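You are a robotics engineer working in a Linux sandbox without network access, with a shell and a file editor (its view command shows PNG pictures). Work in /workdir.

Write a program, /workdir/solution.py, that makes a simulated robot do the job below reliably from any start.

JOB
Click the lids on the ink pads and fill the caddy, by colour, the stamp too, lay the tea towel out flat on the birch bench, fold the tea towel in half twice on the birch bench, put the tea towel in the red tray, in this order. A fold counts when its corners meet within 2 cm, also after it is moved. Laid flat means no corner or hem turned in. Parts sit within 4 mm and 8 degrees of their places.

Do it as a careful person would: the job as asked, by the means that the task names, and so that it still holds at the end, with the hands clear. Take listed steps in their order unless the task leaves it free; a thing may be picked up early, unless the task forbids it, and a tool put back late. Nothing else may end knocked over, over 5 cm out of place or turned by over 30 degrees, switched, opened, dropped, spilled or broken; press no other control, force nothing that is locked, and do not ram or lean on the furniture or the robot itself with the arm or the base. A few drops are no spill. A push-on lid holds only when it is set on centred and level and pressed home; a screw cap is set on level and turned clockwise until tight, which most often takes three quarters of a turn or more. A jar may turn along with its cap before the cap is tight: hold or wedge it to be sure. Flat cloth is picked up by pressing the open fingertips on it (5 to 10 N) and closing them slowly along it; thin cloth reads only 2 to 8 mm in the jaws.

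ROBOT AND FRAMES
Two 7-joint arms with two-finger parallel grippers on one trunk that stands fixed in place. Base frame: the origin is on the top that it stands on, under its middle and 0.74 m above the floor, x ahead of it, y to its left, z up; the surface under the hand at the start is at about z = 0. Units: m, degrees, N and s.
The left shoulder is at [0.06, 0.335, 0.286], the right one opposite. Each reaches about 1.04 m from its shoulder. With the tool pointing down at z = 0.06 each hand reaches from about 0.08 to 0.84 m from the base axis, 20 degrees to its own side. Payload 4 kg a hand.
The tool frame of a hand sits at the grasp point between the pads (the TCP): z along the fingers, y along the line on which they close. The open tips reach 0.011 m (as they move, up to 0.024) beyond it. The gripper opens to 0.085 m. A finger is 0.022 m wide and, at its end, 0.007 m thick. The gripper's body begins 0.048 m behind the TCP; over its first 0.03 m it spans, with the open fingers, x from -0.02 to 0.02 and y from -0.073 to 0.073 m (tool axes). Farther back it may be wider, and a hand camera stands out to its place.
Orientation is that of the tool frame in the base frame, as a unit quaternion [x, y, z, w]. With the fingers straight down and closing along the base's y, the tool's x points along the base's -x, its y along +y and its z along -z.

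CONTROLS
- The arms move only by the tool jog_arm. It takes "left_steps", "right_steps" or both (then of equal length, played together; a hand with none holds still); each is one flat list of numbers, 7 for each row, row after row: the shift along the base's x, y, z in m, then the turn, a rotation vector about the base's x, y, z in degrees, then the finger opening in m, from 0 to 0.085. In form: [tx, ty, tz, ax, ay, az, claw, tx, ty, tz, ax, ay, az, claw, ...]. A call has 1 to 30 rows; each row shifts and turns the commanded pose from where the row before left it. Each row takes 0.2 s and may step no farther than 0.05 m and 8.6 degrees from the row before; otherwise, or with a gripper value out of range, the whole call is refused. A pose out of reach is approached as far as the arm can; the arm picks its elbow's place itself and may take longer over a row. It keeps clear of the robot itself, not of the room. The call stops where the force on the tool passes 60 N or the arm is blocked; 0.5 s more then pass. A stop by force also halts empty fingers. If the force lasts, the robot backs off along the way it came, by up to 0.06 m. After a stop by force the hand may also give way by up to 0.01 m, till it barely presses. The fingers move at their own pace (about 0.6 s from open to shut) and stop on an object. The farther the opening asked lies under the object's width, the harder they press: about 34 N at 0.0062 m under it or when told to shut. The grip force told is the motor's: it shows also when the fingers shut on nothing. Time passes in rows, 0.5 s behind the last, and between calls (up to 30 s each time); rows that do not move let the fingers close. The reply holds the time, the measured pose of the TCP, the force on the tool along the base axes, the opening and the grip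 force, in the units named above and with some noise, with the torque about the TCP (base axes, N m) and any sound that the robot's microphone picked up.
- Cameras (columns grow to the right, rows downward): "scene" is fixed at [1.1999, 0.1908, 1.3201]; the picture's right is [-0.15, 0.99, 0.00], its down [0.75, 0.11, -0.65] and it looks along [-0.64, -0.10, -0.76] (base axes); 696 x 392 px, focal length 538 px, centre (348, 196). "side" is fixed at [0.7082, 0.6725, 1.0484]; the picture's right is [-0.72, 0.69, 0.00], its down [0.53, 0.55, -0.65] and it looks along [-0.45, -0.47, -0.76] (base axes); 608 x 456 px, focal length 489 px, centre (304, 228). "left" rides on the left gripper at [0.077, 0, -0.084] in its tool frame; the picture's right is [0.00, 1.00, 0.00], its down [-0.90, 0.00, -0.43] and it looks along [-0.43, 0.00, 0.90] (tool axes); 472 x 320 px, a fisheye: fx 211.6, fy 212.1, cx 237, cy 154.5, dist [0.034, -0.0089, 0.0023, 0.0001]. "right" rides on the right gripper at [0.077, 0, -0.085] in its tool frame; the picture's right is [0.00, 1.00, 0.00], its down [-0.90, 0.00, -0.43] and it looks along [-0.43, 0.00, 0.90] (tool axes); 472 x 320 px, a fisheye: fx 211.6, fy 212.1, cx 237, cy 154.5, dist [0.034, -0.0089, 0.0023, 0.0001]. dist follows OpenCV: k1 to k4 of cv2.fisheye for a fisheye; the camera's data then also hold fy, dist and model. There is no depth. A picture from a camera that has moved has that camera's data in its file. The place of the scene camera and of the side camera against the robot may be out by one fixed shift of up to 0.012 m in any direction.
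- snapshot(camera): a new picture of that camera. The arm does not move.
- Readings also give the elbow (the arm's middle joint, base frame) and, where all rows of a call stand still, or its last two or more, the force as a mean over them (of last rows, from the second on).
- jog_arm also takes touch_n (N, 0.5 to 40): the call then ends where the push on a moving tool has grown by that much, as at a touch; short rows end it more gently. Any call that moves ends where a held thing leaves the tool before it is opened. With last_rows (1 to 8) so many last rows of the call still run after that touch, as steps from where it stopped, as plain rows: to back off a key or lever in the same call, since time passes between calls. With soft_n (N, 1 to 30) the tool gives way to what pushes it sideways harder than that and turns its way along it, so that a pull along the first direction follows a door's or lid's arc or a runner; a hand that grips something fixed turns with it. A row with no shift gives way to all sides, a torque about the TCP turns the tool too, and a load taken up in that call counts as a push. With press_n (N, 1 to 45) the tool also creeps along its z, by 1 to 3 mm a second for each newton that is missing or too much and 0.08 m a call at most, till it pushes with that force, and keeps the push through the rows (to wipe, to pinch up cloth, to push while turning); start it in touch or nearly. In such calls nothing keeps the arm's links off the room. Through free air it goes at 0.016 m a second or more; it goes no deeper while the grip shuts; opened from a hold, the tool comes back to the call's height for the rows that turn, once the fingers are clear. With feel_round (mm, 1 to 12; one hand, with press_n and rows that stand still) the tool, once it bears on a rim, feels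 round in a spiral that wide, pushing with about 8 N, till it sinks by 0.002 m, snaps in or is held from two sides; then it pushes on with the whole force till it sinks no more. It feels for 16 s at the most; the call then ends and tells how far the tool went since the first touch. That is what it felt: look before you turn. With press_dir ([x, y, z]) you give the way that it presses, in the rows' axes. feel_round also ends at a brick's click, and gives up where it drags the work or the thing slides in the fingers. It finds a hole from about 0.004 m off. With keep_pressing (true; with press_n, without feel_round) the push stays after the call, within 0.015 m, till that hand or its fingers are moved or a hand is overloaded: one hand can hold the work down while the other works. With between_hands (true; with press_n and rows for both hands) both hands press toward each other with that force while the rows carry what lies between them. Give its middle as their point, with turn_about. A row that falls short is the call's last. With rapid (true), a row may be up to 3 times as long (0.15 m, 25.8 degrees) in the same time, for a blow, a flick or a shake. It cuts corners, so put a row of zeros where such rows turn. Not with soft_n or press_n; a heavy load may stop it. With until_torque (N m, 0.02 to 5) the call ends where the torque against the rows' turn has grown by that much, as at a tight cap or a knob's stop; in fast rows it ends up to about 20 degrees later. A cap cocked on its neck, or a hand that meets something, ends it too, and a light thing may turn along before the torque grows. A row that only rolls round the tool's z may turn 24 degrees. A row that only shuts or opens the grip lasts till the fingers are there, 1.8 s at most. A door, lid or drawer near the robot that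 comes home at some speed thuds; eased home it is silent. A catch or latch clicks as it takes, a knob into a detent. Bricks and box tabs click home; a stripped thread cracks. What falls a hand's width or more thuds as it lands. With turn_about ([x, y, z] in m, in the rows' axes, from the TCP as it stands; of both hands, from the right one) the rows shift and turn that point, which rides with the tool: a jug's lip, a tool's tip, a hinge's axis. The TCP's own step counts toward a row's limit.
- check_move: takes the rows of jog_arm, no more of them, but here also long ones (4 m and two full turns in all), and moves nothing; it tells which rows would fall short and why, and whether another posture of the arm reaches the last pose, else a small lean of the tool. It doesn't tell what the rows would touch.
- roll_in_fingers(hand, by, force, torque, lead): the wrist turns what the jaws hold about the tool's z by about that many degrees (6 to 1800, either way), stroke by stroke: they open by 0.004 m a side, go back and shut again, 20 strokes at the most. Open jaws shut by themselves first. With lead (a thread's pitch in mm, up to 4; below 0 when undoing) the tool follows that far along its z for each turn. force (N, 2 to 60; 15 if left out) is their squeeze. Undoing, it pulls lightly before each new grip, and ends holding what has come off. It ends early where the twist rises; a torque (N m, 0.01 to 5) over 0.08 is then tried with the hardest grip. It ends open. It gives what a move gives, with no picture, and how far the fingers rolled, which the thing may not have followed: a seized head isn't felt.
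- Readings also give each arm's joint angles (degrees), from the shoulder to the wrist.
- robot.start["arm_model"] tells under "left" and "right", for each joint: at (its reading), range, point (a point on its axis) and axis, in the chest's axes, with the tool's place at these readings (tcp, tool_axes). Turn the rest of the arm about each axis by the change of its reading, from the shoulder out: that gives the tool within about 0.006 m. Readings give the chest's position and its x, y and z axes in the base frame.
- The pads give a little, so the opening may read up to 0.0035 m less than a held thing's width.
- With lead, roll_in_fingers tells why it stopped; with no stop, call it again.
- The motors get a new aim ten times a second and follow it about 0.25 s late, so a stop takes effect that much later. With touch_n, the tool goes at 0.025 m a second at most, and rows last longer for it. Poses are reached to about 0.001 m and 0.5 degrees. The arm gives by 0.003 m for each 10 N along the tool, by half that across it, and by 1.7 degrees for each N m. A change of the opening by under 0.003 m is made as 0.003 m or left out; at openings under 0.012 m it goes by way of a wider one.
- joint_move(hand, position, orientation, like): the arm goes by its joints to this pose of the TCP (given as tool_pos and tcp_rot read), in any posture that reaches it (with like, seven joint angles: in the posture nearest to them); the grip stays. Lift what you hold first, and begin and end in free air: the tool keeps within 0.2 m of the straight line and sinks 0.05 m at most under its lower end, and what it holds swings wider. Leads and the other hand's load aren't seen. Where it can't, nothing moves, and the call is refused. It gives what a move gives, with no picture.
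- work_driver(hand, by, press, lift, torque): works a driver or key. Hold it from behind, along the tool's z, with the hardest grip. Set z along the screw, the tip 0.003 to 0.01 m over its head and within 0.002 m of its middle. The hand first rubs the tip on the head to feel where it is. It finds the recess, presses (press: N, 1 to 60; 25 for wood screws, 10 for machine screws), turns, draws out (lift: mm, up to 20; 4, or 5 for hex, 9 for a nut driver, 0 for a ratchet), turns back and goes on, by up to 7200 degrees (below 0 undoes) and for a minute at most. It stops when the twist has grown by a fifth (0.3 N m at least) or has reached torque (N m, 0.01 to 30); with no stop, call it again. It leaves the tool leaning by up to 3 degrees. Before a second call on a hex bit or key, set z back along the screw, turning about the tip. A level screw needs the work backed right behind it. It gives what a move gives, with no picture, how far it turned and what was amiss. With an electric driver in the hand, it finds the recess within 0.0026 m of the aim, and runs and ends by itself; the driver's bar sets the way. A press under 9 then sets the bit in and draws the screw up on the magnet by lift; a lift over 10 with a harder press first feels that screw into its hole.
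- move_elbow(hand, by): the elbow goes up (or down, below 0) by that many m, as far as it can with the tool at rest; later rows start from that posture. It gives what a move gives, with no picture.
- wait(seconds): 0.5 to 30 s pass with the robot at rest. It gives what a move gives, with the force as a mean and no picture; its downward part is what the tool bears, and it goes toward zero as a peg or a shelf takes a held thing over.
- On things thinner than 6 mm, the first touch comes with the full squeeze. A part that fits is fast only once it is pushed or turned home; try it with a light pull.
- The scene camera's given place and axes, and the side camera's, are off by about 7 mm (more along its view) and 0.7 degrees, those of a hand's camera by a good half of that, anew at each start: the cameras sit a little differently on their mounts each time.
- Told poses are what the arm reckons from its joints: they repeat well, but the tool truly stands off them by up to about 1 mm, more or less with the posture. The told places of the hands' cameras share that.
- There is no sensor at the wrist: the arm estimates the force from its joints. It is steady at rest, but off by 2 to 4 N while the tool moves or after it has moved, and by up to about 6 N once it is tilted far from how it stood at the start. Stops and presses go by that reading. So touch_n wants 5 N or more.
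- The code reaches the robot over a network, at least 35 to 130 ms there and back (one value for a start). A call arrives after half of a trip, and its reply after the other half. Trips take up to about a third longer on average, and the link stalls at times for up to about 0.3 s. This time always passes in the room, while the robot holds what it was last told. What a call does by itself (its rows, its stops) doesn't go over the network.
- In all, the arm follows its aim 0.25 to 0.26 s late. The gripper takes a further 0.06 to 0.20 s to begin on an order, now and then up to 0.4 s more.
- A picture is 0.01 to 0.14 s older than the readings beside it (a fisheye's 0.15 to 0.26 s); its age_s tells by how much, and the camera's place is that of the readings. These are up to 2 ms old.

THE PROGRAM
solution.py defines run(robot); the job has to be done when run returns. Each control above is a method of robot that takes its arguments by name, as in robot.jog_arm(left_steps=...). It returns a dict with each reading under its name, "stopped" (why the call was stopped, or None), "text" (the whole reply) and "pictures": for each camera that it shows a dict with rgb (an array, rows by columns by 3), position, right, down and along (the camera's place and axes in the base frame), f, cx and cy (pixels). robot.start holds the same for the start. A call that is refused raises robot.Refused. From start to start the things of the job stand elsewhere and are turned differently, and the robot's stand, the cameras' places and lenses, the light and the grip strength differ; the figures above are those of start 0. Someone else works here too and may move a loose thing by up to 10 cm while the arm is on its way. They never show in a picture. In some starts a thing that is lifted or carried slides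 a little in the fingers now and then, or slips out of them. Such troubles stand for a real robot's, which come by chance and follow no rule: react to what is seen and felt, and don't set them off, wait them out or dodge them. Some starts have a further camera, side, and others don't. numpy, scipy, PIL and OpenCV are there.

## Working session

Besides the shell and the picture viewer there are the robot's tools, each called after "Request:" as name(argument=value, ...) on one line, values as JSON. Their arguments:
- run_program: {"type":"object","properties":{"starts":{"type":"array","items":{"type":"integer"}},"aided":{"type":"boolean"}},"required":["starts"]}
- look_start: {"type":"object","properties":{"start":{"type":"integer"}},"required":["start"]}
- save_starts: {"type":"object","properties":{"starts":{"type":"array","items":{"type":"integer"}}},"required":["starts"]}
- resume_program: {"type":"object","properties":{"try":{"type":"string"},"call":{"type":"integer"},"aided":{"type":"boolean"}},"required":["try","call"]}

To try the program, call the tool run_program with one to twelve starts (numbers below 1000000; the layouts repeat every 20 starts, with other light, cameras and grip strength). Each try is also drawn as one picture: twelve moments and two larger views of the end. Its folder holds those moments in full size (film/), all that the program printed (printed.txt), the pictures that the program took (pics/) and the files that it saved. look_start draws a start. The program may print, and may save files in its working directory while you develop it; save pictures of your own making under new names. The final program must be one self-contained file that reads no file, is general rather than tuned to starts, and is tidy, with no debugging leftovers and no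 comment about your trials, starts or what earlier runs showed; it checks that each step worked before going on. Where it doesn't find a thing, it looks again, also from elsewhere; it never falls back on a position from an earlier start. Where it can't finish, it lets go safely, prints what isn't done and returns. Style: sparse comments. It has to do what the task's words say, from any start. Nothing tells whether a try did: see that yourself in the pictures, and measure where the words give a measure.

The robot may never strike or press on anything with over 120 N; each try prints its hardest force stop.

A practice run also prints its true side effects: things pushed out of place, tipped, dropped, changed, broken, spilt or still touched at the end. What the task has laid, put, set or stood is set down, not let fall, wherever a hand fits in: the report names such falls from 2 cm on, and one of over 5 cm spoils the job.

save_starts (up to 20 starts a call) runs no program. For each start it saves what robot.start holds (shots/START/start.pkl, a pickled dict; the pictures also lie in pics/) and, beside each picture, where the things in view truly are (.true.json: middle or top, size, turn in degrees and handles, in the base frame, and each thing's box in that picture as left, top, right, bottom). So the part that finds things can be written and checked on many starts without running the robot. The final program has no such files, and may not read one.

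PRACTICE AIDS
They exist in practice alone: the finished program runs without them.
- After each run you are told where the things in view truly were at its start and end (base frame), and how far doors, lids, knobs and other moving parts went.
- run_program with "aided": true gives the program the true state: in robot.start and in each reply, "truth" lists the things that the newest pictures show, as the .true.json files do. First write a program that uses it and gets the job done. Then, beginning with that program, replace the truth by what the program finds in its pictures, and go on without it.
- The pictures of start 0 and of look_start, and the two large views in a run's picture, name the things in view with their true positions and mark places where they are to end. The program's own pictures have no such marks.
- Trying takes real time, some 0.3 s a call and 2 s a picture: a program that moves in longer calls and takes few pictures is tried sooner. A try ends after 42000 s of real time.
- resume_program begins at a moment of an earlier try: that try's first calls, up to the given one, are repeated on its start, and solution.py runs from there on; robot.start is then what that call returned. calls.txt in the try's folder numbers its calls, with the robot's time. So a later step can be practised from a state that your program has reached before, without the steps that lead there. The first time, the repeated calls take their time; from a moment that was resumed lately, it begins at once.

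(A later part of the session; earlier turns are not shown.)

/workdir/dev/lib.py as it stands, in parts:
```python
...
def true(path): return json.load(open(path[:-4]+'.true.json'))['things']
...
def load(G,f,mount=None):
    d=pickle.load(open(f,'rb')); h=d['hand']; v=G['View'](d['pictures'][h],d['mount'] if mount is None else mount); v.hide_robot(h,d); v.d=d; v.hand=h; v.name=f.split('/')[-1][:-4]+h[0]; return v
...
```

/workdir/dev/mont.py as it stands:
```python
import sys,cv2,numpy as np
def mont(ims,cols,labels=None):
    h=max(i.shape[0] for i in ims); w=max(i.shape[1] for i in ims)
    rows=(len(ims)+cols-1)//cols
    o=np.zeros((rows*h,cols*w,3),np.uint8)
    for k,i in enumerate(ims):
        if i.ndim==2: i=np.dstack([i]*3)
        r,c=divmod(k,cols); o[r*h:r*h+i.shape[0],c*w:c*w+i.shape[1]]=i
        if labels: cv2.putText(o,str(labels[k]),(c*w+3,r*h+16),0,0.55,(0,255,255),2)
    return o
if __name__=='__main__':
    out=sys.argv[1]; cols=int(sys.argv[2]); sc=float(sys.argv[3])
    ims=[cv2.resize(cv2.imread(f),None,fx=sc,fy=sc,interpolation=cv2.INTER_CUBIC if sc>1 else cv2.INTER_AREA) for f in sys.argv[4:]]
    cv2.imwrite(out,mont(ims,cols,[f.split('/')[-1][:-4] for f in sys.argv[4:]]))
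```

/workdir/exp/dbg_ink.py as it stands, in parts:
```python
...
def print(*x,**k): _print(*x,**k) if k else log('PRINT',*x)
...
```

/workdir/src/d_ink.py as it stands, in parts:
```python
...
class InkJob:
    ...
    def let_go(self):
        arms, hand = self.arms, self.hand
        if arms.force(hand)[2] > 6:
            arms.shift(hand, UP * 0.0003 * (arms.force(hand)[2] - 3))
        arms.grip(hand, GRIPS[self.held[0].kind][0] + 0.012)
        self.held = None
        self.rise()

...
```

```bash
cd /workdir && cat src/d_ink.py; cat exp/dbg.py exp/dbg_ink.py exp/r_ink.py; cat dev/lib.py dev/last.sh b.sh
```

```text
# ---------------------------------------------------------------- lids, pads and stamp

LID_SEAT = 0.02             # a lid's rim above the foot of its pad
CARRY_HEIGHT = 0.064        # of the lowest point, clear of the stamp
GRIPS = {"lid": (0.037, 0.0025), "pad": (0.036, 0.007), "capped": (0.037, 0.013), "stamp": (0.025, 0.025)}


class InkJob:
    def __init__(self, arms, bench):
        if bench.board is None:
            raise Trouble("the ink board is not in sight")
        self.arms, self.bench = arms, bench
        self.hand = "left" if bench.board.centre[1] > 0 else "right"
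        self.parts, self.wells, self.filled = [], [], set()
        self.surveys = 0
        self.held = None

    # Looking

    def pictures(self, hand, stations):
        """stations: the camera ahead of and inward of the board's middle, its height, yaw and lean."""
        views = []
        self.arms.claw[hand] = OPEN
        for ahead, inward, height, yaw, lean in stations:
            xy = self.bench.board.centre + [ahead, -SIDE[self.hand] * inward]
            self.arms.go({hand: [lens_pose(xy, height, down(SIDE[hand] * yaw, lean))]}, settle=1)
            views.append(self.arms.look(hand))
        return views

    def calibrate(self):
        """Find how each hand camera sits on its mount, from several views of the parts."""
        tours = {OTHER[self.hand]: [(-0.065, 0.1, 0.3, 0, 10), (-0.015, 0.04, 0.23, 90, 30),
                                    (0.065, 0.09, 0.24, 180, 5), (0.005, 0.12, 0.19, 225, -10)],
                 self.hand: [(-0.055, 0.1, 0.24, 90, -5), (0.075, 0.0, 0.25, 190, -5),
                             (0.035, -0.04, 0.21, 45, 20), (-0.055, 0.0, 0.34, 20, 10)]}
        for hand, stations in tours.items():
            self.bench.park(OTHER[hand])
            views, wood = self.pictures(hand, stations), self.bench.wood[hand]
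            mount = rough_mount(views, wood, self.bench.board.centre)
            self.bench.see_board(hand, max(views, key=lambda v: v.pos[2]))
            found = find_parts(views, wood, self.bench.board)
            level = [p for p in found if p.kind != "well" and self.bench.board.depth(p.xy) > 0.007]
            level += self.wells_among(found)
            for part in level:
                part.pose[2:] = CADDY_TOP if part.kind == "well" else BOARD_TOP, 0, 0
            self.arms.mount[hand] = fit(views, level, 2, (3, 2), mount) if len(level) > 4 else mount
        self.wells = self.wells_among(found)

    def wells_among(self, parts):
        wells = [p for p in parts if p.kind == "well" and self.bench.board.margins(p.xy).max() > 0
                 and self.bench.board.depth(p.xy) > -0.13 and abs(p.foot[2] - CADDY_TOP) < 0.012]
        return list({w.colour: w for w in reversed(wells)}.values())

    def find_wells(self):
        middle = np.mean([w.xy for w in self.wells] or [self.bench.board.centre], axis=0)
        ahead, inward = (middle - self.bench.board.centre) * [1, -SIDE[self.hand]]
        for height in (0.24, 0.28, 0.21):
            views = self.pictures(self.hand, [(ahead + 0.04, inward + s, height, 25, 25) for s in (-0.04, 0.04)])
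            wells = self.wells_among(find_parts(views, self.bench.wood[self.hand], self.bench.board))
            if len(wells) < len(COLOURS):
                continue
            plan = Plan(views[0], np.mean([w.xy for w in wells], axis=0), 0.1, CADDY_TOP, 0.001)
            radius = np.hypot(*(np.indices((51, 51)) - 25))
            outer, inner = np.abs(radius - 21.5) < 1.5, np.abs(radius - 16.5) < 1.5
            rims = cv2.filter2D(np.log(plan.rgb.mean(-1) + 10), -1, outer / outer.sum() - inner / inner.sum())
            rims[grown(~plan.clear, 25)] = 0
            apart = np.min([np.linalg.norm(plan.xy - w.xy, axis=-1) for w in wells], axis=0)
            rims[(apart < 0.045) | (Box(np.array([w.xy for w in wells])).depth(plan.xy) < -0.02)] = 0
            wells.append(Part("well", "plain", at(plan.xy.reshape(-1, 2)[np.argmax(rims)], CADDY_TOP)))
            for well in wells:
                well.pose[2] = CADDY_TOP
            fit(views, wells, 2)
            if wells[-1].score > 0.4:
                self.wells = wells
                return
        raise Trouble("the caddy's five wells were not found")

    def survey(self):
        """Find all loose parts anew, each time from somewhere a little else."""
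        self.surveys += 1
        dx, dy = 0.02 * heading(137.0 * self.surveys)
        views = self.pictures(self.hand, [(x + dx, y + dy, z, yaw, lean) for x, y, z, yaw, lean in (
            (-0.12, 0.0, 0.27, 25, 20), (-0.03, 0.09, 0.28, 80, 5), (0.08, -0.04, 0.28, 80, 15), (-0.02, -0.09, 0.26, 30, 0))])
        found = find_parts(views, self.bench.wood[self.hand], self.bench.board, self.wells)
        self.parts = [p for p in found if p.kind != "well" and not p.sunk]
        self.filled |= {p.colour for p in found if p.sunk}
        self.filled -= {p.colour for p in self.parts if p.kind != "lid" and p.score > 0.55}

    def on_edge(self, part):
        return -0.021 < self.bench.board.depth(part.xy) < 0.007

    def the(self, kind, colour):
        return next((p for p in self.parts if (p.kind, p.colour) == (kind, colour)), None)

    def check(self, part, rotation):
        """Hover beside the part and take its place once more."""
        z = CARRY_HEIGHT + (TIP if self.held is None else -rotation.apply(self.held[1])[2])
        lens, sight = rotation.apply(LENS), rotation.apply([-0.25, 0.0, 1.0])
        aside = lens + sight * (part.foot[2] + part.height - z - lens[2]) / sight[2]
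        self.arms.go({self.hand: [(at(part.xy - aside[:2], z), rotation)]}, settle=1)
        view, before = self.arms.look(self.hand), part.xy.copy()
        fit([view], [part], 2, (7, 4, 2))
        top = view.project(part.place(np.array([[[x, y, part.height] for x in (-0.01, 0, 0.01) for y in (-0.01, 0, 0.01)]])))
        tinted = part.colour == "plain" or sample(paints(view.rgb, self.bench.wood[self.hand])[part.colour], top).mean() > 0.1
        if part.score < 0.3 or norm(part.xy - before) > 0.007 or not tinted:
            raise Trouble(f"the {part.colour} {part.kind} is not where it was")
        return view

    # Handling

    def room(self, xy, yaw, width, skip):
        """Free space round the open fingers."""
        frame = np.array([heading(yaw), heading(yaw + 90)])
        others = [(p.xy, 0.02) for p in self.parts if p not in skip]
        outside = all(norm(w.xy - xy) > 0.03 for w in self.wells)
        others += [(w.xy, 0.032 if outside else 0.02) for w in self.wells if norm(w.xy - xy) > 0.03]
        return min(norm(np.maximum(np.abs(frame @ (p - xy)) - [0.012, width / 2 + 0.018], 0)) - r for p, r in others)

    def best_turn(self, part, foot, lean, skip, along=None):
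        """The handiest orientation with this lean for the part standing at foot, or None."""
        options = []
        for yaw in range(-180, 180, 10):
            rotation = down(yaw, lean)
            if reachable(self.hand, *tip_pose(foot, foot[2] + 0.01, rotation)):
                cost = abs(wrap(yaw - SIDE[self.hand] * 30)) / 90 - 400 * min(self.room(foot[:2], yaw, GRIPS[part.kind][0], skip), 0.01)
                options.append((cost + (0 if along is None else 3 * abs(heading(yaw) @ along)), yaw))
        return down(min(options)[1], lean) if options else None

    def turns(self, part, foot, skip=()):
        board = self.bench.board
        along = board.axes[np.argmax(board.margins(part.xy))] if self.on_edge(part) else None
        for lean in (0, 10, 20, 28):
            take = self.best_turn(part, part.foot, lean, [part], along)
            give = self.best_turn(part, foot, lean, [part, *skip])
            if take is not None and give is not None:
                return take, give
        raise Trouble(f"the {part.colour} {part.kind} is out of reach")

    def pick(self, part, rotation):
        arms, hand = self.arms, self.hand
        width, height = GRIPS[part.kind]
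        arms.claw[hand] = width + 0.016
        self.check(part, rotation)
        ground = BOARD_TOP if self.on_edge(part) else part.foot[2]
        foot = at(part.place(UP * (height + 0.005)), ground)
        position, _ = tip_pose(foot, ground + height - 0.001 + 0.011 * norm(rotation.apply(UP)[:2]), rotation)
        arms.follow({hand: [(at(position, arms.aim[hand][0][2]), rotation), (position + UP * 0.025, None)]}, settle=1)
        if arms.move(hand, position, rotation, touch_n=9, speed=0.025)["stopped"] or norm(arms.pos(hand) - position) > 0.003:
            raise Trouble(f"the fingers did not get round the {part.colour} {part.kind}")
        arms.grip(hand, width - 0.009, hold=1)
        if abs(arms.gap(hand) - width + 0.001) > 0.004:
            arms.grip(hand, width + 0.016)
            raise Trouble(f"the {part.colour} {part.kind} is not in the fingers")
        offset = arms.rot(hand).inv().apply(foot - arms.pos(hand)) * [1, 0, 1]
        self.held = part, offset
        arms.shift(hand, UP * (CARRY_HEIGHT - ground), speed=0.15)
        self.still_held()

    def still_held(self):
        part = self.held[0]
        if self.arms.gap(self.hand) < GRIPS[part.kind][0] - 0.006:
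            self.held = None
            raise Trouble(f"the {part.colour} {part.kind} slipped out of the fingers")

    def held_foot(self):
        return self.arms.pos(self.hand) + self.arms.rot(self.hand).apply(self.held[1])

    def check_hold(self, view):
        self.still_held()
        part = Part(self.held[0].kind, self.held[0].colour, self.held_foot())
        fit([view], [part], 2, (9, 5, 3))
        if norm(part.foot - self.held_foot()) > 0.003:
            raise Trouble(f"the {part.colour} {part.kind} slid in the fingers")

    def lower(self, foot, rotation, slow):
        """Bring the held part down on foot, the last stretch by touch; tells how far above it stopped."""
        arms, hand = self.arms, self.hand
        position = foot - rotation.apply(self.held[1])
        arms.go({hand: [(at(position, arms.aim[hand][0][2]), rotation)]})
        arms.move(hand, position + UP * slow, rotation, speed=0.1, settle=1)
        self.still_held()
        arms.move(hand, position - UP * 0.0015, rotation, touch_n=7, speed=0.01)
        return self.held_foot()[2] - foot[2]

    def press(self, force, rows=4, **options):
        still = [np.r_[np.zeros(6), self.arms.claw[self.hand]]] * rows
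        return self.arms.rows({self.hand: still}, press_n=force, press_dir=[0, 0, -1], **options)

    def rise(self):
        position = self.arms.aim[self.hand][0]
        self.arms.move(self.hand, at(position, max(position[2], CARRY_HEIGHT + TIP)), speed=0.15)

    def let_go(self):
        arms, hand = self.arms, self.hand
        if arms.force(hand)[2] > 6:
            arms.shift(hand, UP * 0.0003 * (arms.force(hand)[2] - 3))
        arms.grip(hand, GRIPS[self.held[0].kind][0] + 0.012)
        self.held = None
        self.rise()

    def free_spot(self, part):
        board = self.bench.board
        spots = board.centre + np.dstack(np.meshgrid(*[np.arange(-0.3, 0.3, 0.005)] * 2)).reshape(-1, 2)
        depth = board.depth(spots)
        room = np.min([np.linalg.norm(spots - p.xy, axis=1) for p in self.parts if p is not part]
                      + [np.linalg.norm(spots - w.xy, axis=1) - 0.02 for w in self.wells], axis=0)
        merit = np.minimum(room, 0.065) - 0.05 * np.linalg.norm(spots - part.xy, axis=1) - 0.01 * (depth < 0)
        merit -= (depth > -0.035) & (depth < 0.022) | (depth < -0.05) | (spots[:, 0] > board.corners()[:, 0].max())
        merit -= np.linalg.norm(spots - SHOULDER[self.hand][:2], axis=1) < 0.28
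        best = np.argmax(merit)
        return at(spots[best], BOARD_TOP * (depth[best] > 0))

    def set_level(self, part):
        spot = self.free_spot(part)
        take, give = self.turns(part, spot)
        self.pick(part, take)
        self.lower(spot, give, 0.016)
        self.let_go()
        part.pose[:] = *spot, 0, 0

    def recover(self):
        if self.held is not None:
            part, spot = self.held[0], self.free_spot(self.held[0])
            lean = norm(yaw_and_tilt(self.arms.aim[self.hand][1])[1])
            try:
                self.arms.shift(self.hand, UP * max(0.0, CARRY_HEIGHT - self.held_foot()[2]))
                turn = self.best_turn(part, spot, lean, [part])
                self.lower(spot, self.arms.aim[self.hand][1] if turn is None else turn, 0.02)
                self.let_go()
            except Trouble:
                self.held = None
        self.rise()

    def cap(self, lid, pad):
        arms, hand = self.arms, self.hand
        take, give = self.turns(lid, pad.foot + UP * LID_SEAT, [pad])
        self.pick(lid, take)
        self.check_hold(self.check(pad, give))
        seat, snaps = pad.foot + UP * LID_SEAT, arms.snaps
        if self.lower(seat, give, 0.012) > 0.005:
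            self.press(12, feel_round=4)
        if self.held_foot()[2] - seat[2] > 0.005:
            raise Trouble(f"the {lid.colour} lid did not go over its pad")
        if arms.snaps == snaps:
            self.press(20)
        self.let_go()
        self.parts.remove(lid)
        for force in (30, 45):
            if arms.snaps == snaps:
                arms.claw[hand] = 0.008
                top = tip_pose(seat, seat[2] + lid.height + 0.004, give)
                arms.move(hand, top[0] + UP * 0.02, give)
                arms.move(hand, *top, speed=0.04)
                self.press(force, rows=8)
                self.rise()

    def stow(self, part, well):
        floor = well.foot - UP * WELL_DEPTH
        take, give = self.turns(part, floor)
        self.pick(part, take)
        self.check_hold(self.check(well, give))
        floor = well.foot - UP * WELL_DEPTH
        if self.lower(floor, give, WELL_DEPTH + 0.005) > 0.003:
            self.press(9, feel_round=4)
        if self.held_foot()[2] - floor[2] > 0.003:
            raise Trouble(f"the {part.colour} {part.kind} did not go into its well")
        self.let_go()
        self.parts.remove(part)

    # The job

    def next_steps(self):
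        tilted = [(self.set_level, p) for p in self.parts if p is self.the(p.kind, p.colour)
                  and p.colour not in self.filled and (self.on_edge(p) or norm(p.tilt) > 8)]
        pairs = [(self.the("lid", c), self.the("pad", c)) for c in COLOURS if c not in self.filled]
        lids = [(self.cap, lid, pad) for lid, pad in pairs if lid and pad]
        loose = [(self.the("stamp" if w.colour == "plain" else "capped", w.colour), w) for w in self.wells]
        return tilted or lids or [(self.stow, p, w) for p, w in loose if p and w.colour not in self.filled]

    def run(self):
        self.calibrate()
        self.find_wells()
        for _ in range(16):
            self.survey()
            if len(self.filled) == len(self.wells):
                return
            try:
                for step, *things in self.next_steps():
                    step(*things)
            except Trouble as trouble:
                print(f"Trying again: {trouble}.")
                self.recover()
        raise Trouble("wells still empty: " + ", ".join(w.colour for w in self.wells if w.colour not in self.filled))

import pickle as _pk, time as _tm
_T0=_tm.time()
def log(*x):
    with np.printoptions(precision=4,suppress=True,linewidth=200), open('log.txt','a') as f: print(*[round(float(v),4) if isinstance(v,(float,np.floating)) else v for v in x],file=f)
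def brief(a,h,tag=''):
    log(tag,h,'t',a.now['clock'],'rt %.0f'%(_tm.time()-_T0),a.now[h+'_tool_pos'],'F',a.now[h+'_ft_force'],'gap',a.gap(h),a.now[h+'_grasp_force'],'j',a.now[h+'_joint angles'])
def truth(a,name):
    return [t for t in a.now.get('truth',[]) if t['name']==name]
_N=[0]; _C=[0]
def film(a,tag,cams=('scene',)):
    for c in cams:
        v=a.call('snapshot',camera=c)['pictures'][c]; _N[0]+=1
        cv2.imwrite('f%03d_%s.jpg'%(_N[0],tag),v['rgb'][...,::-1])
    t=truth(a,'tea towel')
    if t: log('  TOWEL',tag,'call',_C[0],(np.array(t[0]['own_corners'])*1000).round().astype(int).tolist(),t[0].get('lies_open'),t[0].get('top_z'),{k:v for k,v in t[0].items() if k not in('name','centre','corners','top_z','own_corners','lies_open')})
    return np.array(t[0]['own_corners']) if t else None
_call=Arms.call
def _logged(self,name,**args):
    r=_call(self,name,**args); _C[0]+=1
    if name!='snapshot':
        extra=[l[:170] for l in r['text'].split('\n') if not l.startswith(('left_','right_','chest','clock','taken','left joints allow','right joints allow')) and 'by as much as was asked' not in l]
        if extra: log('   !!',_C[0],r['clock'],name,extra)
    elif args['camera'] in HANDS:
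        _pk.dump(dict(self.now,hand=args['camera'],mount=self.mount[args['camera']]),open('v%04d.pkl'%_C[0],'wb'))
    return r
Arms.call=_logged
_track=Arms._track
def _tr(self,hand,rows,lost):
    p=self.aim[hand][0]+np.sum(np.array(rows)[:,:3],0); _track(self,hand,rows,lost); m=self.pos(hand)-p
    if not lost and norm(m)>0.004: log('   miss',_C[0],hand,np.round(m*1000).tolist(),self.force(hand))
Arms._track=_tr

_print=print
def print(*x,**k): _print(*x,**k) if k else log('PRINT',*x)
def _near(a,xy,names=('round ink pad','ink pad lid','star stamp')):
    return [(t['name'][-3:],(np.round((np.array(t['centre'])[:2]-xy[:2])*1000,1)).tolist(),t['foot_top_z'],t['tilt']) for t in a.now.get('truth',[]) if t['name'] in names and norm(np.array(t['centre'])[:2]-xy[:2])<0.02]
def _wrap(cls,name,after):
    f=getattr(cls,name)
    def g(self,*x,**k):
        r=None
        try: r=f(self,*x,**k); return r
        finally: after(self,r,*x)
    setattr(cls,name,g)
_fit=fit; _LAST=[]
def fit(views,parts,*x):
    r=_fit(views,parts,*x); _LAST.append(parts[0]); del _LAST[:-5]; return r
_wrap(InkJob,'calibrate',lambda s,r:log('mount',{h:np.round(m,4).tolist() for h,m in s.arms.mount.items()},'board',s.bench.board.centre,s.bench.board.half,'edge',s.bench.edge,'tray',s.bench.tray and (s.bench.tray.centre,s.bench.tray.half),s.bench.wood))
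_wrap(InkJob,'find_wells',lambda s,r:log('wells',[(w.colour[0],np.round(w.xy*1000,1).tolist(),round(w.score,2)) for w in s.wells]))
_wrap(InkJob,'survey',lambda s,r:log('SURVEY',_C[0],s.arms.now['clock'],' '.join('%s.%s%s:%.2f'%(p.colour[0],p.kind,'*'*int(s.on_edge(p)),p.score) for p in s.parts),s.filled,' '.join('%.2f/%.0f'%(p.score,1000*norm(p.foot-w.foot+UP*WELL_DEPTH)) for p,w in zip(_LAST,s.wells))))
_wrap(InkJob,'check',lambda s,r,p,rot:log(' check',p.colour,p.kind,'%.2f'%p.score,_near(s.arms,p.xy)))
_wrap(InkJob,'check_hold',lambda s,r,v:s.held and log('  hold %.2f'%_LAST[-1].score,np.round((_LAST[-1].xy-s.held_foot()[:2])*1000,1),_near(s.arms,s.held_foot())[:1]))
_wrap(InkJob,'lower',lambda s,r,f,*x:s.held and log('  lower',np.round((s.held_foot()-f)*1000,1),s.arms.force(s.hand),s.arms.gap(s.hand)))
_wrap(InkJob,'press',lambda s,r,f,*x:log('  press',f,s.held_foot() if s.held else s.arms.pos(s.hand),s.arms.force(s.hand)))
def run(robot):
    a=Arms(robot); b=Bench(a); InkJob(a,b).run(); b.park('right')
import sys,json,glob,pickle,cv2,numpy as np
sys.path.insert(0,'/workdir/dev')
from mont import mont
np.set_printoptions(precision=4,suppress=True,linewidth=200)
def src(*fs):
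    g={}
    exec(compile(''.join(open('/workdir/'+f).read() for f in fs),'src','exec'),g); return g
def pic(path):
    d=json.load(open(path[:-4]+'.json')); d['rgb']=cv2.imread(path)[...,::-1]; return d
def true(path): return json.load(open(path[:-4]+'.true.json'))['things']
def show(ims,cols,labels=None,scale=1,out='/workdir/tmp/a.png'):
    ims=[i.astype(np.uint8)*255 if i.dtype==bool else np.clip(i,0,255).astype(np.uint8) for i in ims]
    ims=[i[...,::-1] if i.ndim==3 else i for i in ims]
    if scale!=1: ims=[cv2.resize(i,None,fx=scale,fy=scale,interpolation=cv2.INTER_CUBIC if scale>1 else cv2.INTER_AREA) for i in ims]
    cv2.imwrite(out,mont(ims,cols,labels))
def load(G,f,mount=None):
    d=pickle.load(open(f,'rb')); h=d['hand']; v=G['View'](d['pictures'][h],d['mount'] if mount is None else mount); v.hide_robot(h,d); v.d=d; v.hand=h; v.name=f.split('/')[-1][:-4]+h[0]; return v
def views(G,run): return [load(G,f) for f in sorted(glob.glob(f'/workdir/runs/{run}/v*.pkl'))]
def edge(im,m,c):
    im=np.ascontiguousarray(np.clip(im,0,255).astype(np.uint8)); cv2.drawContours(im,cv2.findContours(m.astype(np.uint8),cv2.RETR_LIST,1)[0],-1,c); return im
#!/bin/bash
# usage: last.sh [cols] [scale] [nth from last] [glob]
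cd /workdir; d=$(ls -d runs/* | sort -V | tail -${3:-1} | head -1); echo $d; cut -c1-260 $d/log.txt; python3 dev/mont.py tmp/a.png ${1:-3} ${2:-0.8} $d/${4:-f*.jpg}
#!/bin/bash
cd /workdir; cat "$@" > solution.py; python3 -m py_compile solution.py
```

```bash
cd /workdir; cat exp/lib3.py exp/lib4.py; echo ------; cat exp/e3.py exp/e4.py; echo -----; cat exp/e9.py
```

```text
def yaw_for(h,b):
    # camera side at bearing b
    return SIDE[h]*((SIDE[h]*(b-180)+45)%360-45)
def turn_path(a,h,p,yaw,lean=0):
    x=a.aim[h][1].apply([1,0,0]); y0=yaw_for(h,bearing(x)); p0=a.aim[h][0]
    return [((p0+p)/2,down((y0+yaw)/2,lean/2)),(np.array(p,float),down(yaw,lean))]
def pinch(a,spots,opening=0.065,f=7):
    for h in spots: a.claw[h]=opening
    a.follow({h:turn_path(a,h,at(p,0.06),y,l)+[(at(p,0.026),None)] for h,(p,y,l) in spots.items()})
    rows=[[0,0,0,0,0,0,opening]]*3+[[0,0,0.0,0,0,0,g] for g in np.arange(opening-0.01,0.013,-0.01)]+[[0,0,0,0,0,0,0]]
    t=a.now['clock']
    a.rows({h:np.array(rows) for h in spots},press_n=f)
    for h in spots: a.claw[h]=0; brief(a,h,'pinch %.1fs'%(a.now['clock']-t))
def corner(a,h,i,u,side=0.0):
    for d in (0.018,0.028,0.035,0.04):
        tip=film(a,'tip',[h])[i]; y=yaw_for(h,bearing(u))
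        pinch(a,{h:(tip[:2]+u*d+down(y).apply([0,side,0])[:2],y,0)})
        a.shift(h,[0,0,0.04]); brief(a,h,'up')
        if a.gap(h)>0.001: film(a,'got',[h]); return
        a.grip(h,0.065)
    raise Trouble('no')
REACH=0.0235
def pose(xy,height,yaw,lean=0.0):
    R=down(yaw,lean)
    return at(xy,height+0.011*abs(np.sin(np.radians(lean))))-R.apply([0,0,REACH]),R
def ease(h,xy,height,yaw,lean=0.0):
    sh=np.array([0.06,0.335*SIDE[h],0.286])
    for d in sorted(range(-45,46),key=abs):
        p,R=pose(xy,height,yaw,lean+d)
        if 0.255<norm(p-R.apply([0,0,0.31])-sh)<0.715: return lean+d
    return lean
def epose(h,xy,height,yaw,lean=0.0):
    return pose(xy,height,yaw,ease(h,xy,height,yaw,lean))
def cur_yaw(a,h):
    return yaw_for(h,bearing(a.aim[h][1].apply([0,1,0]))+90)
def goto(a,T,**o):
    # T: hand -> xy,height,yaw,lean
    P={}
    for h,(xy,z,y,l) in T.items():
        p,R=epose(h,xy,z,y,l); y0=cur_yaw(a,h); p0=a.aim[h][0]
        t0=(a.aim[h][1]*down(y0).inv()).as_rotvec(); t1=(R*down(y).inv()).as_rotvec()
        P[h]=[(p0+(p-p0)*s,Rot.from_rotvec(t0+(t1-t0)*s)*down(y0+(y-y0)*s)) for s in (1/3,2/3,1)]
    return a.follow(P,**o)
def pinch2(a,S,opening=0.06):
    for h in S: a.claw[h]=opening
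    goto(a,{h:(p,0.05,y,l) for h,(p,y,l) in S.items()})
    a.follow({h:[epose(h,p,0.006,y,l)] for h,(p,y,l) in S.items()},speed=0.08)
    Z=[0]*6
    a.rows({h:np.array([Z+[opening]]*5+[Z+[0]]*2) for h in S},press_n=7)
    for h in S: a.claw[h]=0; brief(a,h,'pinch')
def bis(p,q,r): return unit(unit(q-p)+unit(r-p))
def fold(a,J,depth,end_lean,endz,tag,opening=0.06,flipcam=()):
    # J: hand -> corner, inward u, target, inward v
    S={h:(c+u*depth,yaw_for(h,bearing(-u if h in flipcam else u)),0) for h,(c,u,t,v) in J.items()}
    pinch2(a,S,opening)
    P={}
    for h,(c,u,t,v) in J.items():
        s0=c+u*(depth+0.011); s1=t+v*(depth+0.011); D=norm(s1-s0); y0=S[h][1]; dy=wrap(bearing(-v)-bearing(u)); sg=-1 if h in flipcam else 1
        P[h]=[]
        for s,z in ((0.03,0.06),(0.2,0.25),(0.4,0.38),(0.55,0.38),(0.75,0.23),(0.92,0.08),(1,0)):
            y=y0+dy*s; l=-sg*end_lean*min(1,s*1.5)
            P[h].append(epose(h,s0+(s1-s0)*s-sg*heading(y+180)*0.011,max(z*D,endz),y,l))
    a.follow({h:p[:4] for h,p in P.items()},speed=0.15); film(a,tag+'_mid',['scene'])
    a.follow({h:p[4:] for h,p in P.items()},speed=0.1)
    for h in J: brief(a,h,'end')
    film(a,tag+'_end',list(J))
    a.grip(list(J),0.03); film(a,tag+'_open',list(J))
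    a.follow({h:[(a.aim[h][0]-at(J[h][3],0)*0.045,None),(a.aim[h][0]-at(J[h][3],0)*0.045+UP*0.05,None)] for h in J},speed=0.08)
    return film(a,tag+'_off',list(J)+['scene'])
def fold(a,J,end_lean,endz,tag,opening=0.06,flipcam=(),slack=0.008,short=0.0,turn=1.0):
    S={h:(c+u*d,yaw_for(h,bearing(-u if h in flipcam else u)),0) for h,(c,u,t,v,d) in J.items()}
    pinch2(a,S,opening); film(a,tag+'_pinch',list(J))
    P={}
    for h,(c,u,t,v,depth) in J.items():
        s0=c+u*(depth+0.011); s1=t+v*(depth+0.011); e=unit(s1-s0); D=norm(s1-s0); s1=s1+unit(u+v)*slack-e*short
        y0=S[h][1]; dy=turn*wrap(bearing(-v)-bearing(u)); sg=-1 if h in flipcam else 1
        P[h]=[]
        for s,z in ((0.03,0.06),(0.2,0.25),(0.4,0.38),(0.55,0.38),(0.75,0.27),(0.92,0.14),(1,0)):
            y=y0+dy*s; l=-sg*end_lean[h]*min(1,s*1.5)
            P[h].append(epose(h,s0+(s1-s0)*s-sg*heading(y+180)*0.011,max(z*D,endz*(s>0.5)),y,l))
    a.follow(P,speed=0.15)
    for h in J: brief(a,h,'end')
    film(a,tag+'_end',['scene'])
    a.grip(list(J),0.06); film(a,tag+'_open',list(J))
    a.follow({h:[(a.aim[h][0]+at(unit(J[h][2]-J[h][0]),0)*0.03+UP*0.05,None)] for h in J},speed=0.1)
    return film(a,tag+'_off',list(J)+['scene'])
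def tilted(xy,height,yaw,d,deg):
    R=Rot.from_rotvec(np.cross(UP,at(d,0))*deg,degrees=True)*down(yaw)
    return at(xy,height)-R.apply([0,0,REACH]),R
def midfold(a,S,half,d,endshift,tag,opening,lean=30,drag=0.05):
    pinch2(a,S,opening); film(a,tag+'_pinch',list(S))
    top=endshift-half-drag
    a.follow({h:[pose(p,0.03,y),pose(p,half+0.025,y),pose(p+d*top,half+0.025,y)] for h,(p,y,l) in S.items()},speed=0.15)
    for h in S: brief(a,h,'hang')
    film(a,tag+'_hang',['scene'])
    a.follow({h:[tilted(p+d*(top+s),z,y,d,l) for s,z,l in ((0.03,half-0.005,0),(0.03+drag+half*0.4,half*0.55,lean/2),(drag+half,0.015,lean))] for h,(p,y,l) in S.items()},speed=0.12)
    film(a,tag+'_end',['scene'])
    a.grip(list(S),0.02)
    a.follow({h:[(a.aim[h][0]+at(d,0)*0.03+UP*0.01,None),(a.aim[h][0]+at(d,0)*0.04+UP*0.08,None)] for h in S},speed=0.1)
    return film(a,tag+'_off',['scene'])
------
def yaw_for(h,b):
    # camera side at bearing b
    return SIDE[h]*((SIDE[h]*(b-180)+45)%360-45)
def turn_path(a,h,p,yaw,lean=0):
    x=a.aim[h][1].apply([1,0,0]); y0=yaw_for(h,bearing(x)); p0=a.aim[h][0]
    return [((p0+p)/2,down((y0+yaw)/2,lean/2)),(np.array(p,float),down(yaw,lean))]
def pinch(a,spots,opening=0.035):
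    for h in spots: a.claw[h]=opening
    a.follow({h:turn_path(a,h,at(p,0.09),y,l)+[(at(p,0.028),None)] for h,(p,y,l) in spots.items()})
    rows=[[0,0,0,0,0,0,opening]]*4+[[0,0,0.0002,0,0,0,g] for g in np.linspace(opening,0,7)[1:]]+[[0,0,0,0,0,0,0]]
    brief(a,h,'pre')
    a.rows({h:np.array(rows) for h in spots},press_n=7)
    for h in spots: a.claw[h]=0; brief(a,h,'pinch')
def run(robot):
    a=Arms(robot)
    a.move('right',[0.4,-0.3,0.25],down())
    C=film(a,'start'); c=np.array(truth(a,'tea towel')[0]['centre'])
    pinch(a,{'left':(c+[0.06,0.01,0],0,0)},0.05)
    h='left'
    for k in range(2):
        o=OTHER[h]; s=SIDE[h]
        y=s*53
        a.follow({h:[(at(a.pos(h),0.25),None)]+[(np.array([0.38,-s*0.06,0.53]),down(y,35))]}); brief(a,h,'hang')
        C=film(a,'hang'); i=int(np.argmin(C[:,2])); L=a.pos(h)[2]-C[i,2]; log('L',L)
        d=np.array([-0.6,0.8*s,0]); p0=np.array([0.42,-s*0.1,0])
        a.follow({h:[(p0+UP*(L+0.01),None),(p0+d*0.37+UP*(L-0.2),down(y,10))],o:turn_path(a,o,np.array([0.42,-s*0.32,0.2]),-y)},speed=0.2)
        C=film(a,'trail'); tip=C[i]
        u=unit((a.pos(h)-tip)[:2])
        a.claw[o]=0.035
        a.move(o,at(tip[:2]-u*0.02,0.12),down(yaw_for(o,bearing(u)))); film(a,'tip',[o])
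        pinch(a,{o:(tip[:2]+u*0.018,yaw_for(o,bearing(u)),0)})
        if k==0:
            a.follow({o:[(np.array([0.36,-s*0.1,0.3]),None)],h:[(np.array([0.24,s*0.12,0.25]),None)]})
            a.grip(h,0.06); film(a,'handover')
            a.move(h,[0.35,s*0.3,0.3])
            h=o
    a.follow({h:[(np.array([0.25,SIDE[h]*0.2-0.04,0.3]),down(SIDE[h]*90))] for h in HANDS})
    a.follow({h:[(np.array([0.25,SIDE[h]*0.25-0.04,0.3]),down(SIDE[h]*90))] for h in HANDS},touch_n=5,speed=0.025)
    for h in HANDS: brief(a,h,'stretch')
    w=norm(a.pos('left')-a.pos('right'))/2-0.008
    film(a,'stretch',['scene'])
    a.follow({h:[(np.array([x,SIDE[h]*w-0.05,z]),None) for x,z in((0.2,0.28),(0.42,0.06),(0.5,0.045))] for h in HANDS})
    C=film(a,'diag',['scene'])
    a.grip('left',0.05)
    a.follow({'left':[(at(a.pos('left'),0.15),None),(np.array([0.3,0.0,0.25]),down(180,20))]})
    C=film(a,'diag',['left'])
    dd=np.linalg.norm(C-a.pos('right'),axis=1); o=np.argsort(dd); A,B,D,Cc=C[o]
    u=unit(unit((A-B)[:2])+unit((Cc-B)[:2]))
    pinch(a,{'left':(B[:2]+u*0.018,yaw_for('left',bearing(u)),0)})
    a.follow({h:[(at(a.pos(h),0.2),None),(np.array([0.42,SIDE[h]*0.12,0.45]),down(SIDE[h]*135))] for h in HANDS})
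    a.follow({h:[(np.array([0.42,SIDE[h]*0.16,0.45]),None)] for h in HANDS},touch_n=5,speed=0.025)
    for h in HANDS: brief(a,h,'stretch')
    w=norm(a.pos('left')-a.pos('right'))/2-0.004
    film(a,'edge',['scene'])
    a.follow({h:[(np.array([x,SIDE[h]*w,z]),Rot.from_euler('y',l,degrees=True)*down(SIDE[h]*135)) for x,z,l in((0.6,0.45,-20),(0.6,0.33,-10),(0.3,0.08,0),(0.15,0.04,10))] for h in HANDS})
    for h in HANDS: brief(a,h,'laid')
    film(a,'laid',['scene'])
    a.grip(HANDS,0.04)
    a.follow({h:[(at(a.pos(h),0.15),None),(np.array([0.3,0.0 if h=='left' else -0.35,0.28]),down(SIDE[h]*90,25))] for h in HANDS})
    film(a,'flat',['left'])
def run(robot):
    a=Arms(robot)
    C=film(a,'trail'); 
    corner(a,'left',0,unit((a.pos('right')-C[0])[:2]),0.008)
    a.follow({h:[(np.array([0.25,SIDE[h]*0.2-0.04,0.3]),down(SIDE[h]*90))] for h in HANDS})
    a.follow({h:[(np.array([0.25,SIDE[h]*0.25-0.04,0.3]),down(SIDE[h]*90))] for h in HANDS},touch_n=5,speed=0.025)
    for h in HANDS: brief(a,h,'stretch')
    w=norm(a.pos('left')-a.pos('right'))/2-0.008
    film(a,'stretch',['scene'])
    a.follow({h:[(np.array([x,SIDE[h]*w-0.01,z+(0.05 if h=='right' else 0)]),None) for x,z in((0.2,0.28),(0.42,0.06),(0.5,0.045))] for h in HANDS})
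    C=film(a,'diag',['scene'])
    a.grip('left',0.05)
    a.follow({'left':[(at(a.pos('left'),0.15),None),(np.array([0.3,0.0,0.25]),down(180,20))]})
    C=film(a,'diag',['left'])
    dd=np.linalg.norm(C-a.pos('right'),axis=1); o=np.argsort(dd); A,B,D,Cc=C[o]
    u=unit(unit((A-B)[:2])+unit((Cc-B)[:2]))
    corner(a,'left',o[1],u)
    a.follow({h:[(at(a.pos(h),0.2),None),(np.array([0.42,SIDE[h]*0.12,0.45]),down(SIDE[h]*135))] for h in HANDS})
    a.follow({h:[(np.array([0.42,SIDE[h]*0.16,0.45]),None)] for h in HANDS},touch_n=5,speed=0.025)
    for h in HANDS: brief(a,h,'stretch')
    w=norm(a.pos('left')-a.pos('right'))/2-0.004
    film(a,'edge',['scene'])
    a.follow({h:[(np.array([x,SIDE[h]*w,z]),Rot.from_euler('y',l,degrees=True)*down(SIDE[h]*135)) for x,z,l in((0.6,0.45,-20),(0.6,0.33,-10),(0.3,0.08,0),(0.15,0.04,10))] for h in HANDS})
    for h in HANDS: brief(a,h,'laid')
    film(a,'laid',['scene'])
    a.grip(HANDS,0.04)
    a.follow({h:[(at(a.pos(h),0.15),None),(np.array([0.3,0.0 if h=='left' else -0.35,0.28]),down(SIDE[h]*90,25))] for h in HANDS})
    film(a,'flat',['left'])
-----
def run(robot):
    a=Arms(robot)
    C=film(a,'flat',['left'])[:,:2]; C[1]+=[0.012,-0.008]
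    FL,FR,NR,NL=C
    goto(a,{'left':([0.33,0.2],0.12,90,0),'right':([0.33,-0.2],0.12,-90,0)})
    ML=(FL+NL)/2; MR=(FR+NR)/2; ey=unit(ML-MR); ex=np.array([ey[1],-ey[0]])
    S={'left':(ML-ey*0.014,yaw_for('left',bearing(-ey)),0),'right':(MR+ey*0.014,yaw_for('right',bearing(ey)),0)}
    C=midfold(a,S,0.215,-ex,0.03,'f1',0.045)[:,:2]
    FL=(C[0]+C[3])/2; FR=(C[1]+C[2])/2; ey=unit(FL-FR); ex=np.array([ey[1],-ey[0]]); MF=(FL+FR)/2
    goto(a,{'left':([0.33,0.02],0.2,0,0),'right':([0.52,-0.25],0.12,-180,0)}); film(a,'top',['left'])
    S={'left':(MF-ex*0.19,yaw_for('left',bearing(-ex)),0),'right':(MF-ex*0.018,yaw_for('right',bearing(ex)),0)}
    C=midfold(a,S,0.167,ey,0.08,'f2',0.06,lean=20)[:,:2]
    goto(a,{'left':([0.38,0.02],0.15,0,0),'right':([0.52,-0.25],0.12,-180,0)}); film(a,'top',['left'])
```

```bash
cd /workdir && ls runs/008_start2 runs/013_start2 | head -80; python3 -c "
import json
for t in json.load(open('shots/2/pics/000_scene.true.json'))['things']: print(t)
" | cut -c1-600; ls shots/2/pics
```

```text
runs/008_start2:
calls.txt
f001_trail.jpg
f002_tip.jpg
f003_got.jpg
f004_stretch.jpg
f005_diag.jpg
f006_diag.jpg
f007_tip.jpg
f008_got.jpg
f009_edge.jpg
f010_laid.jpg
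f011_flat.jpg
film
film.png
log.txt
pics
printed.txt
solution.py

runs/013_start2:
calls.txt
f001_flat.jpg
f002_f1_pinch.jpg
f003_f1_pinch.jpg
f004_f1_hang.jpg
f005_f1_end.jpg
f006_f1_off.jpg
f007_top.jpg
f008_f2_pinch.jpg
f009_f2_pinch.jpg
f010_f2_hang.jpg
f011_f2_end.jpg
f012_f2_off.jpg
f013_top.jpg
film
film.png
log.txt
pics
printed.txt
solution.py
{'name': 'round ink pad', 'centre': [0.352, -0.387, 0.02], 'size': [0.036, 0.036, 0.028], 'yaw': 90.0, 'tilt': 0, 'foot_top_z': [0.006, 0.035], 'box': [121, 263, 142, 284]}
{'name': 'round ink pad', 'centre': [0.399, -0.259, 0.02], 'size': [0.036, 0.036, 0.028], 'yaw': 166.0, 'tilt': 0, 'foot_top_z': [0.006, 0.035], 'box': [180, 280, 201, 302]}
{'name': 'round ink pad', 'centre': [0.519, -0.329, 0.02], 'size': [0.036, 0.036, 0.028], 'yaw': -109.0, 'tilt': 0, 'foot_top_z': [0.006, 0.035], 'box': [125, 332, 149, 356]}
{'name': 'round ink pad', 'centre': [0.352, -0.194, 0.018], 'size': [0.036, 0.036, 0.028], 'yaw': -69.0, 'tilt': 14, 'foot_top_z': [-0.001, 0.037], 'box': [218, 263, 237, 284]}
{'name': 'star stamp', 'centre': [0.418, -0.315, 0.031], 'size': [0.036, 0.036, 0.05], 'yaw': 90.0, 'tilt': 0, 'foot_top_z': [0.006, 0.056], 'box': [149, 282, 170, 309]}
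{'name': 'ink pad lid', 'centre': [0.484, -0.243, 0.014], 'size': [0.037, 0.037, 0.016], 'yaw': -90.0, 'tilt': 0, 'foot_top_z': [0.006, 0.022], 'box': [180, 318, 201, 339]}
{'name': 'ink pad lid', 'centre': [0.418, -0.387, 0.014], 'size': [0.037, 0.037, 0.016], 'yaw': -90.0, 'tilt': 0, 'foot_top_z': [0.006, 0.022], 'box': [111, 291, 133, 311]}
{'name': 'ink pad lid', 'centre': [0.352, -0.315, 0.014], 'size': [0.037, 0.037, 0.016], 'yaw': -90.0, 'tilt': 0, 'foot_top_z': [0.006, 0.022], 'box': [158, 266, 178, 284]}
{'name': 'ink pad lid', 'centre': [0.501, -0.42, 0.014], 'size': [0.037, 0.037, 0.016], 'yaw': -147.0, 'tilt': 0, 'foot_top_z': [0.006, 0.022], 'box': [77, 327, 101, 348]}
{'name': 'tea towel', 'centre': [0.257, -0.016, 0.017], 'corners': [[0.395, 0.028, 0.007], [0.127, 0.046, 0.001], [0.146, -0.107, 0.007], [0.384, -0.015, 0.024]], 'top_z': 0.059, 'own_corners': [[0.37, 0.035, 0.001], [0.279, -0.015, 0.001], [0.189, 0.037, 0.001], [0.214, -0.103, 0.001]], 'lies_open': 0.22, 'box': [272, 199, 346, 292]}
{'name': 'birch bench', 'top': [0.165, 0.03, 0.0], 'size': [1.46, 0.78], 'yaw': 90.0}
{'name': 'towel tray', 'top': [0.371, 0.36, 0.004], 'size': [0.218, 0.272], 'yaw': 100.0}
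{'name': 'red tray', 'centre': [0.371, 0.36, 0.018], 'size': [0.226, 0.28, 0.035], 'yaw': 100.0, 'tilt': 0, 'foot_top_z': [0.0, 0.035], 'box': [428, 220, 592, 349]}
{'name': 'ink board', 'centre': [0.36, -0.315, 0.003], 'size': [0.22, 0.33, 0.006], 'yaw': 90.0, 'tilt': 0, 'foot_top_z': [0.0, 0.006], 'box': [84, 225, 234, 353]}
{'name': 'ink caddy', 'centre': [0.258, -0.315, 0.013], 'size': [0.196, 0.108, 0.014], 'yaw': 90.0, 'tilt': 0, 'foot_top_z': [0.006, 0.02], 'box': [124, 223, 228, 263]}
000_left.json
000_left.png
000_left.true.json
000_right.json
000_right.png
000_right.true.json
000_scene.json
000_scene.png
000_scene.true.json
000_side.json
000_side.png
000_side.true.json
```

```bash
cd /workdir && python3 - <<'E'
import re
s=open('src/d_ink.py').read()
s=s.replace("""        self.let_go()
        self.parts.remove(part)
""","""        self.let_go()
        self.parts.remove(part)
        self.filled.add(well.colour)
""")
open('src/d_ink.py','w').write(s)
E
python3 dev/mont.py tmp/a.png 4 0.6 runs/008_start2/f*.jpg runs/013_start2/f00[4-7]*.jpg; cut -c1-200 runs/013_start2/log.txt | grep TOWEL;  cut -c1-200 runs/008_start2/log.txt | grep TOWEL
```

```text
  TOWEL flat [[0.541, 0.197, 0.006], [0.543, -0.129, 0.023], [0.137, -0.165, 0.008], [0.122, 0.155, 0.001]] 0.95 0.023 {}
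  TOWEL f1_pinch [[0.522, 0.198, 0.006], [0.527, -0.127, 0.023], [0.147, -0.169, 0.001], [0.13, 0.167, 0.002]] 0.9 0.023 {}
  TOWEL f1_hang [[0.58, 0.194, 0.032], [0.603, -0.124, 0.043], [0.578, -0.144, 0.036], [0.57, 0.19, 0.033]] 0.09 0.25 {}
  TOWEL f1_end [[0.531, 0.193, 0.008], [0.534, -0.132, 0.024], [0.537, -0.149, 0.002], [0.526, 0.188, 0.001]] 0.49 0.061 {}
  TOWEL f1_off [[0.531, 0.193, 0.008], [0.534, -0.132, 0.024], [0.537, -0.149, 0.002], [0.526, 0.188, 0.001]] 0.51 0.024 {}
  TOWEL top [[0.531, 0.193, 0.008], [0.534, -0.132, 0.024], [0.537, -0.149, 0.002], [0.526, 0.188, 0.001]] 0.51 0.024 {}
  TOWEL f2_pinch [[0.534, 0.155, 0.01], [0.542, -0.101, 0.024], [0.547, -0.122, 0.002], [0.523, 0.171, 0.003]] 0.43 0.024 {}
  TOWEL f2_hang [[0.548, -0.088, 0.076], [0.538, -0.15, 0.063], [0.537, -0.132, 0.032], [0.518, -0.085, 0.034]] 0.1 0.207 {}
  TOWEL f2_end [[0.549, 0.014, 0.001], [0.546, -0.018, 0.031], [0.538, -0.045, 0.002], [0.51, -0.002, 0.001]] 0.26 0.031 {}
  TOWEL f2_off [[0.547, 0.014, 0.001], [0.539, -0.021, 0.025], [0.53, -0.046, 0.003], [0.507, -0.007, 0.001]] 0.27 0.032 {}
  TOWEL top [[0.547, 0.014, 0.001], [0.539, -0.021, 0.025], [0.53, -0.046, 0.003], [0.507, -0.007, 0.001]] 0.27 0.032 {}
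  TOWEL trail [[0.324, 0.136, 0.001], [0.34, -0.075, 0.004], [0.205, -0.207, 0.292], [0.173, -0.18, 0.004]] 0.26 0.295 {}
  TOWEL tip [[0.324, 0.136, 0.001], [0.34, -0.075, 0.004], [0.205, -0.207, 0.292], [0.173, -0.18, 0.004]] 0.26 0.295 {}
  TOWEL got [[0.317, 0.136, 0.042], [0.34, -0.077, 0.004], [0.205, -0.207, 0.292], [0.173, -0.179, 0.003]] 0.24 0.295 {}
  TOWEL stretch [[0.251, 0.226, 0.276], [0.266, 0.073, 0.079], [0.249, -0.304, 0.288], [0.235, -0.102, 0.022]] 0.17 0.29 {}
  TOWEL diag [[0.501, 0.247, 0.021], [0.364, 0.079, 0.003], [0.5, -0.266, 0.084], [0.259, -0.08, 0.007]] 0.5 0.084 {}
  TOWEL diag [[0.485, 0.244, 0.001], [0.364, 0.079, 0.003], [0.5, -0.266, 0.084], [0.259, -0.08, 0.007]] 0.53 0.084 {}
  TOWEL tip [[0.485, 0.244, 0.001], [0.364, 0.079, 0.003], [0.5, -0.266, 0.084], [0.259, -0.08, 0.007]] 0.53 0.084 {}
  TOWEL got [[0.478, 0.258, 0.006], [0.361, 0.075, 0.003], [0.5, -0.266, 0.084], [0.261, -0.079, 0.038]] 0.54 0.084 {}
  TOWEL edge [[0.409, 0.169, 0.035], [0.45, -0.134, 0.054], [0.41, -0.16, 0.438], [0.409, 0.161, 0.422]] 0.1 0.438 {}
  TOWEL laid [[0.541, 0.197, 0.005], [0.543, -0.129, 0.023], [0.139, -0.156, 0.031], [0.136, 0.157, 0.018]] 0.91 0.031 {}
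  TOWEL flat [[0.541, 0.197, 0.006], [0.543, -0.129, 0.023], [0.137, -0.165, 0.008], [0.122, 0.155, 0.001]] 0.95 0.023 {}
```

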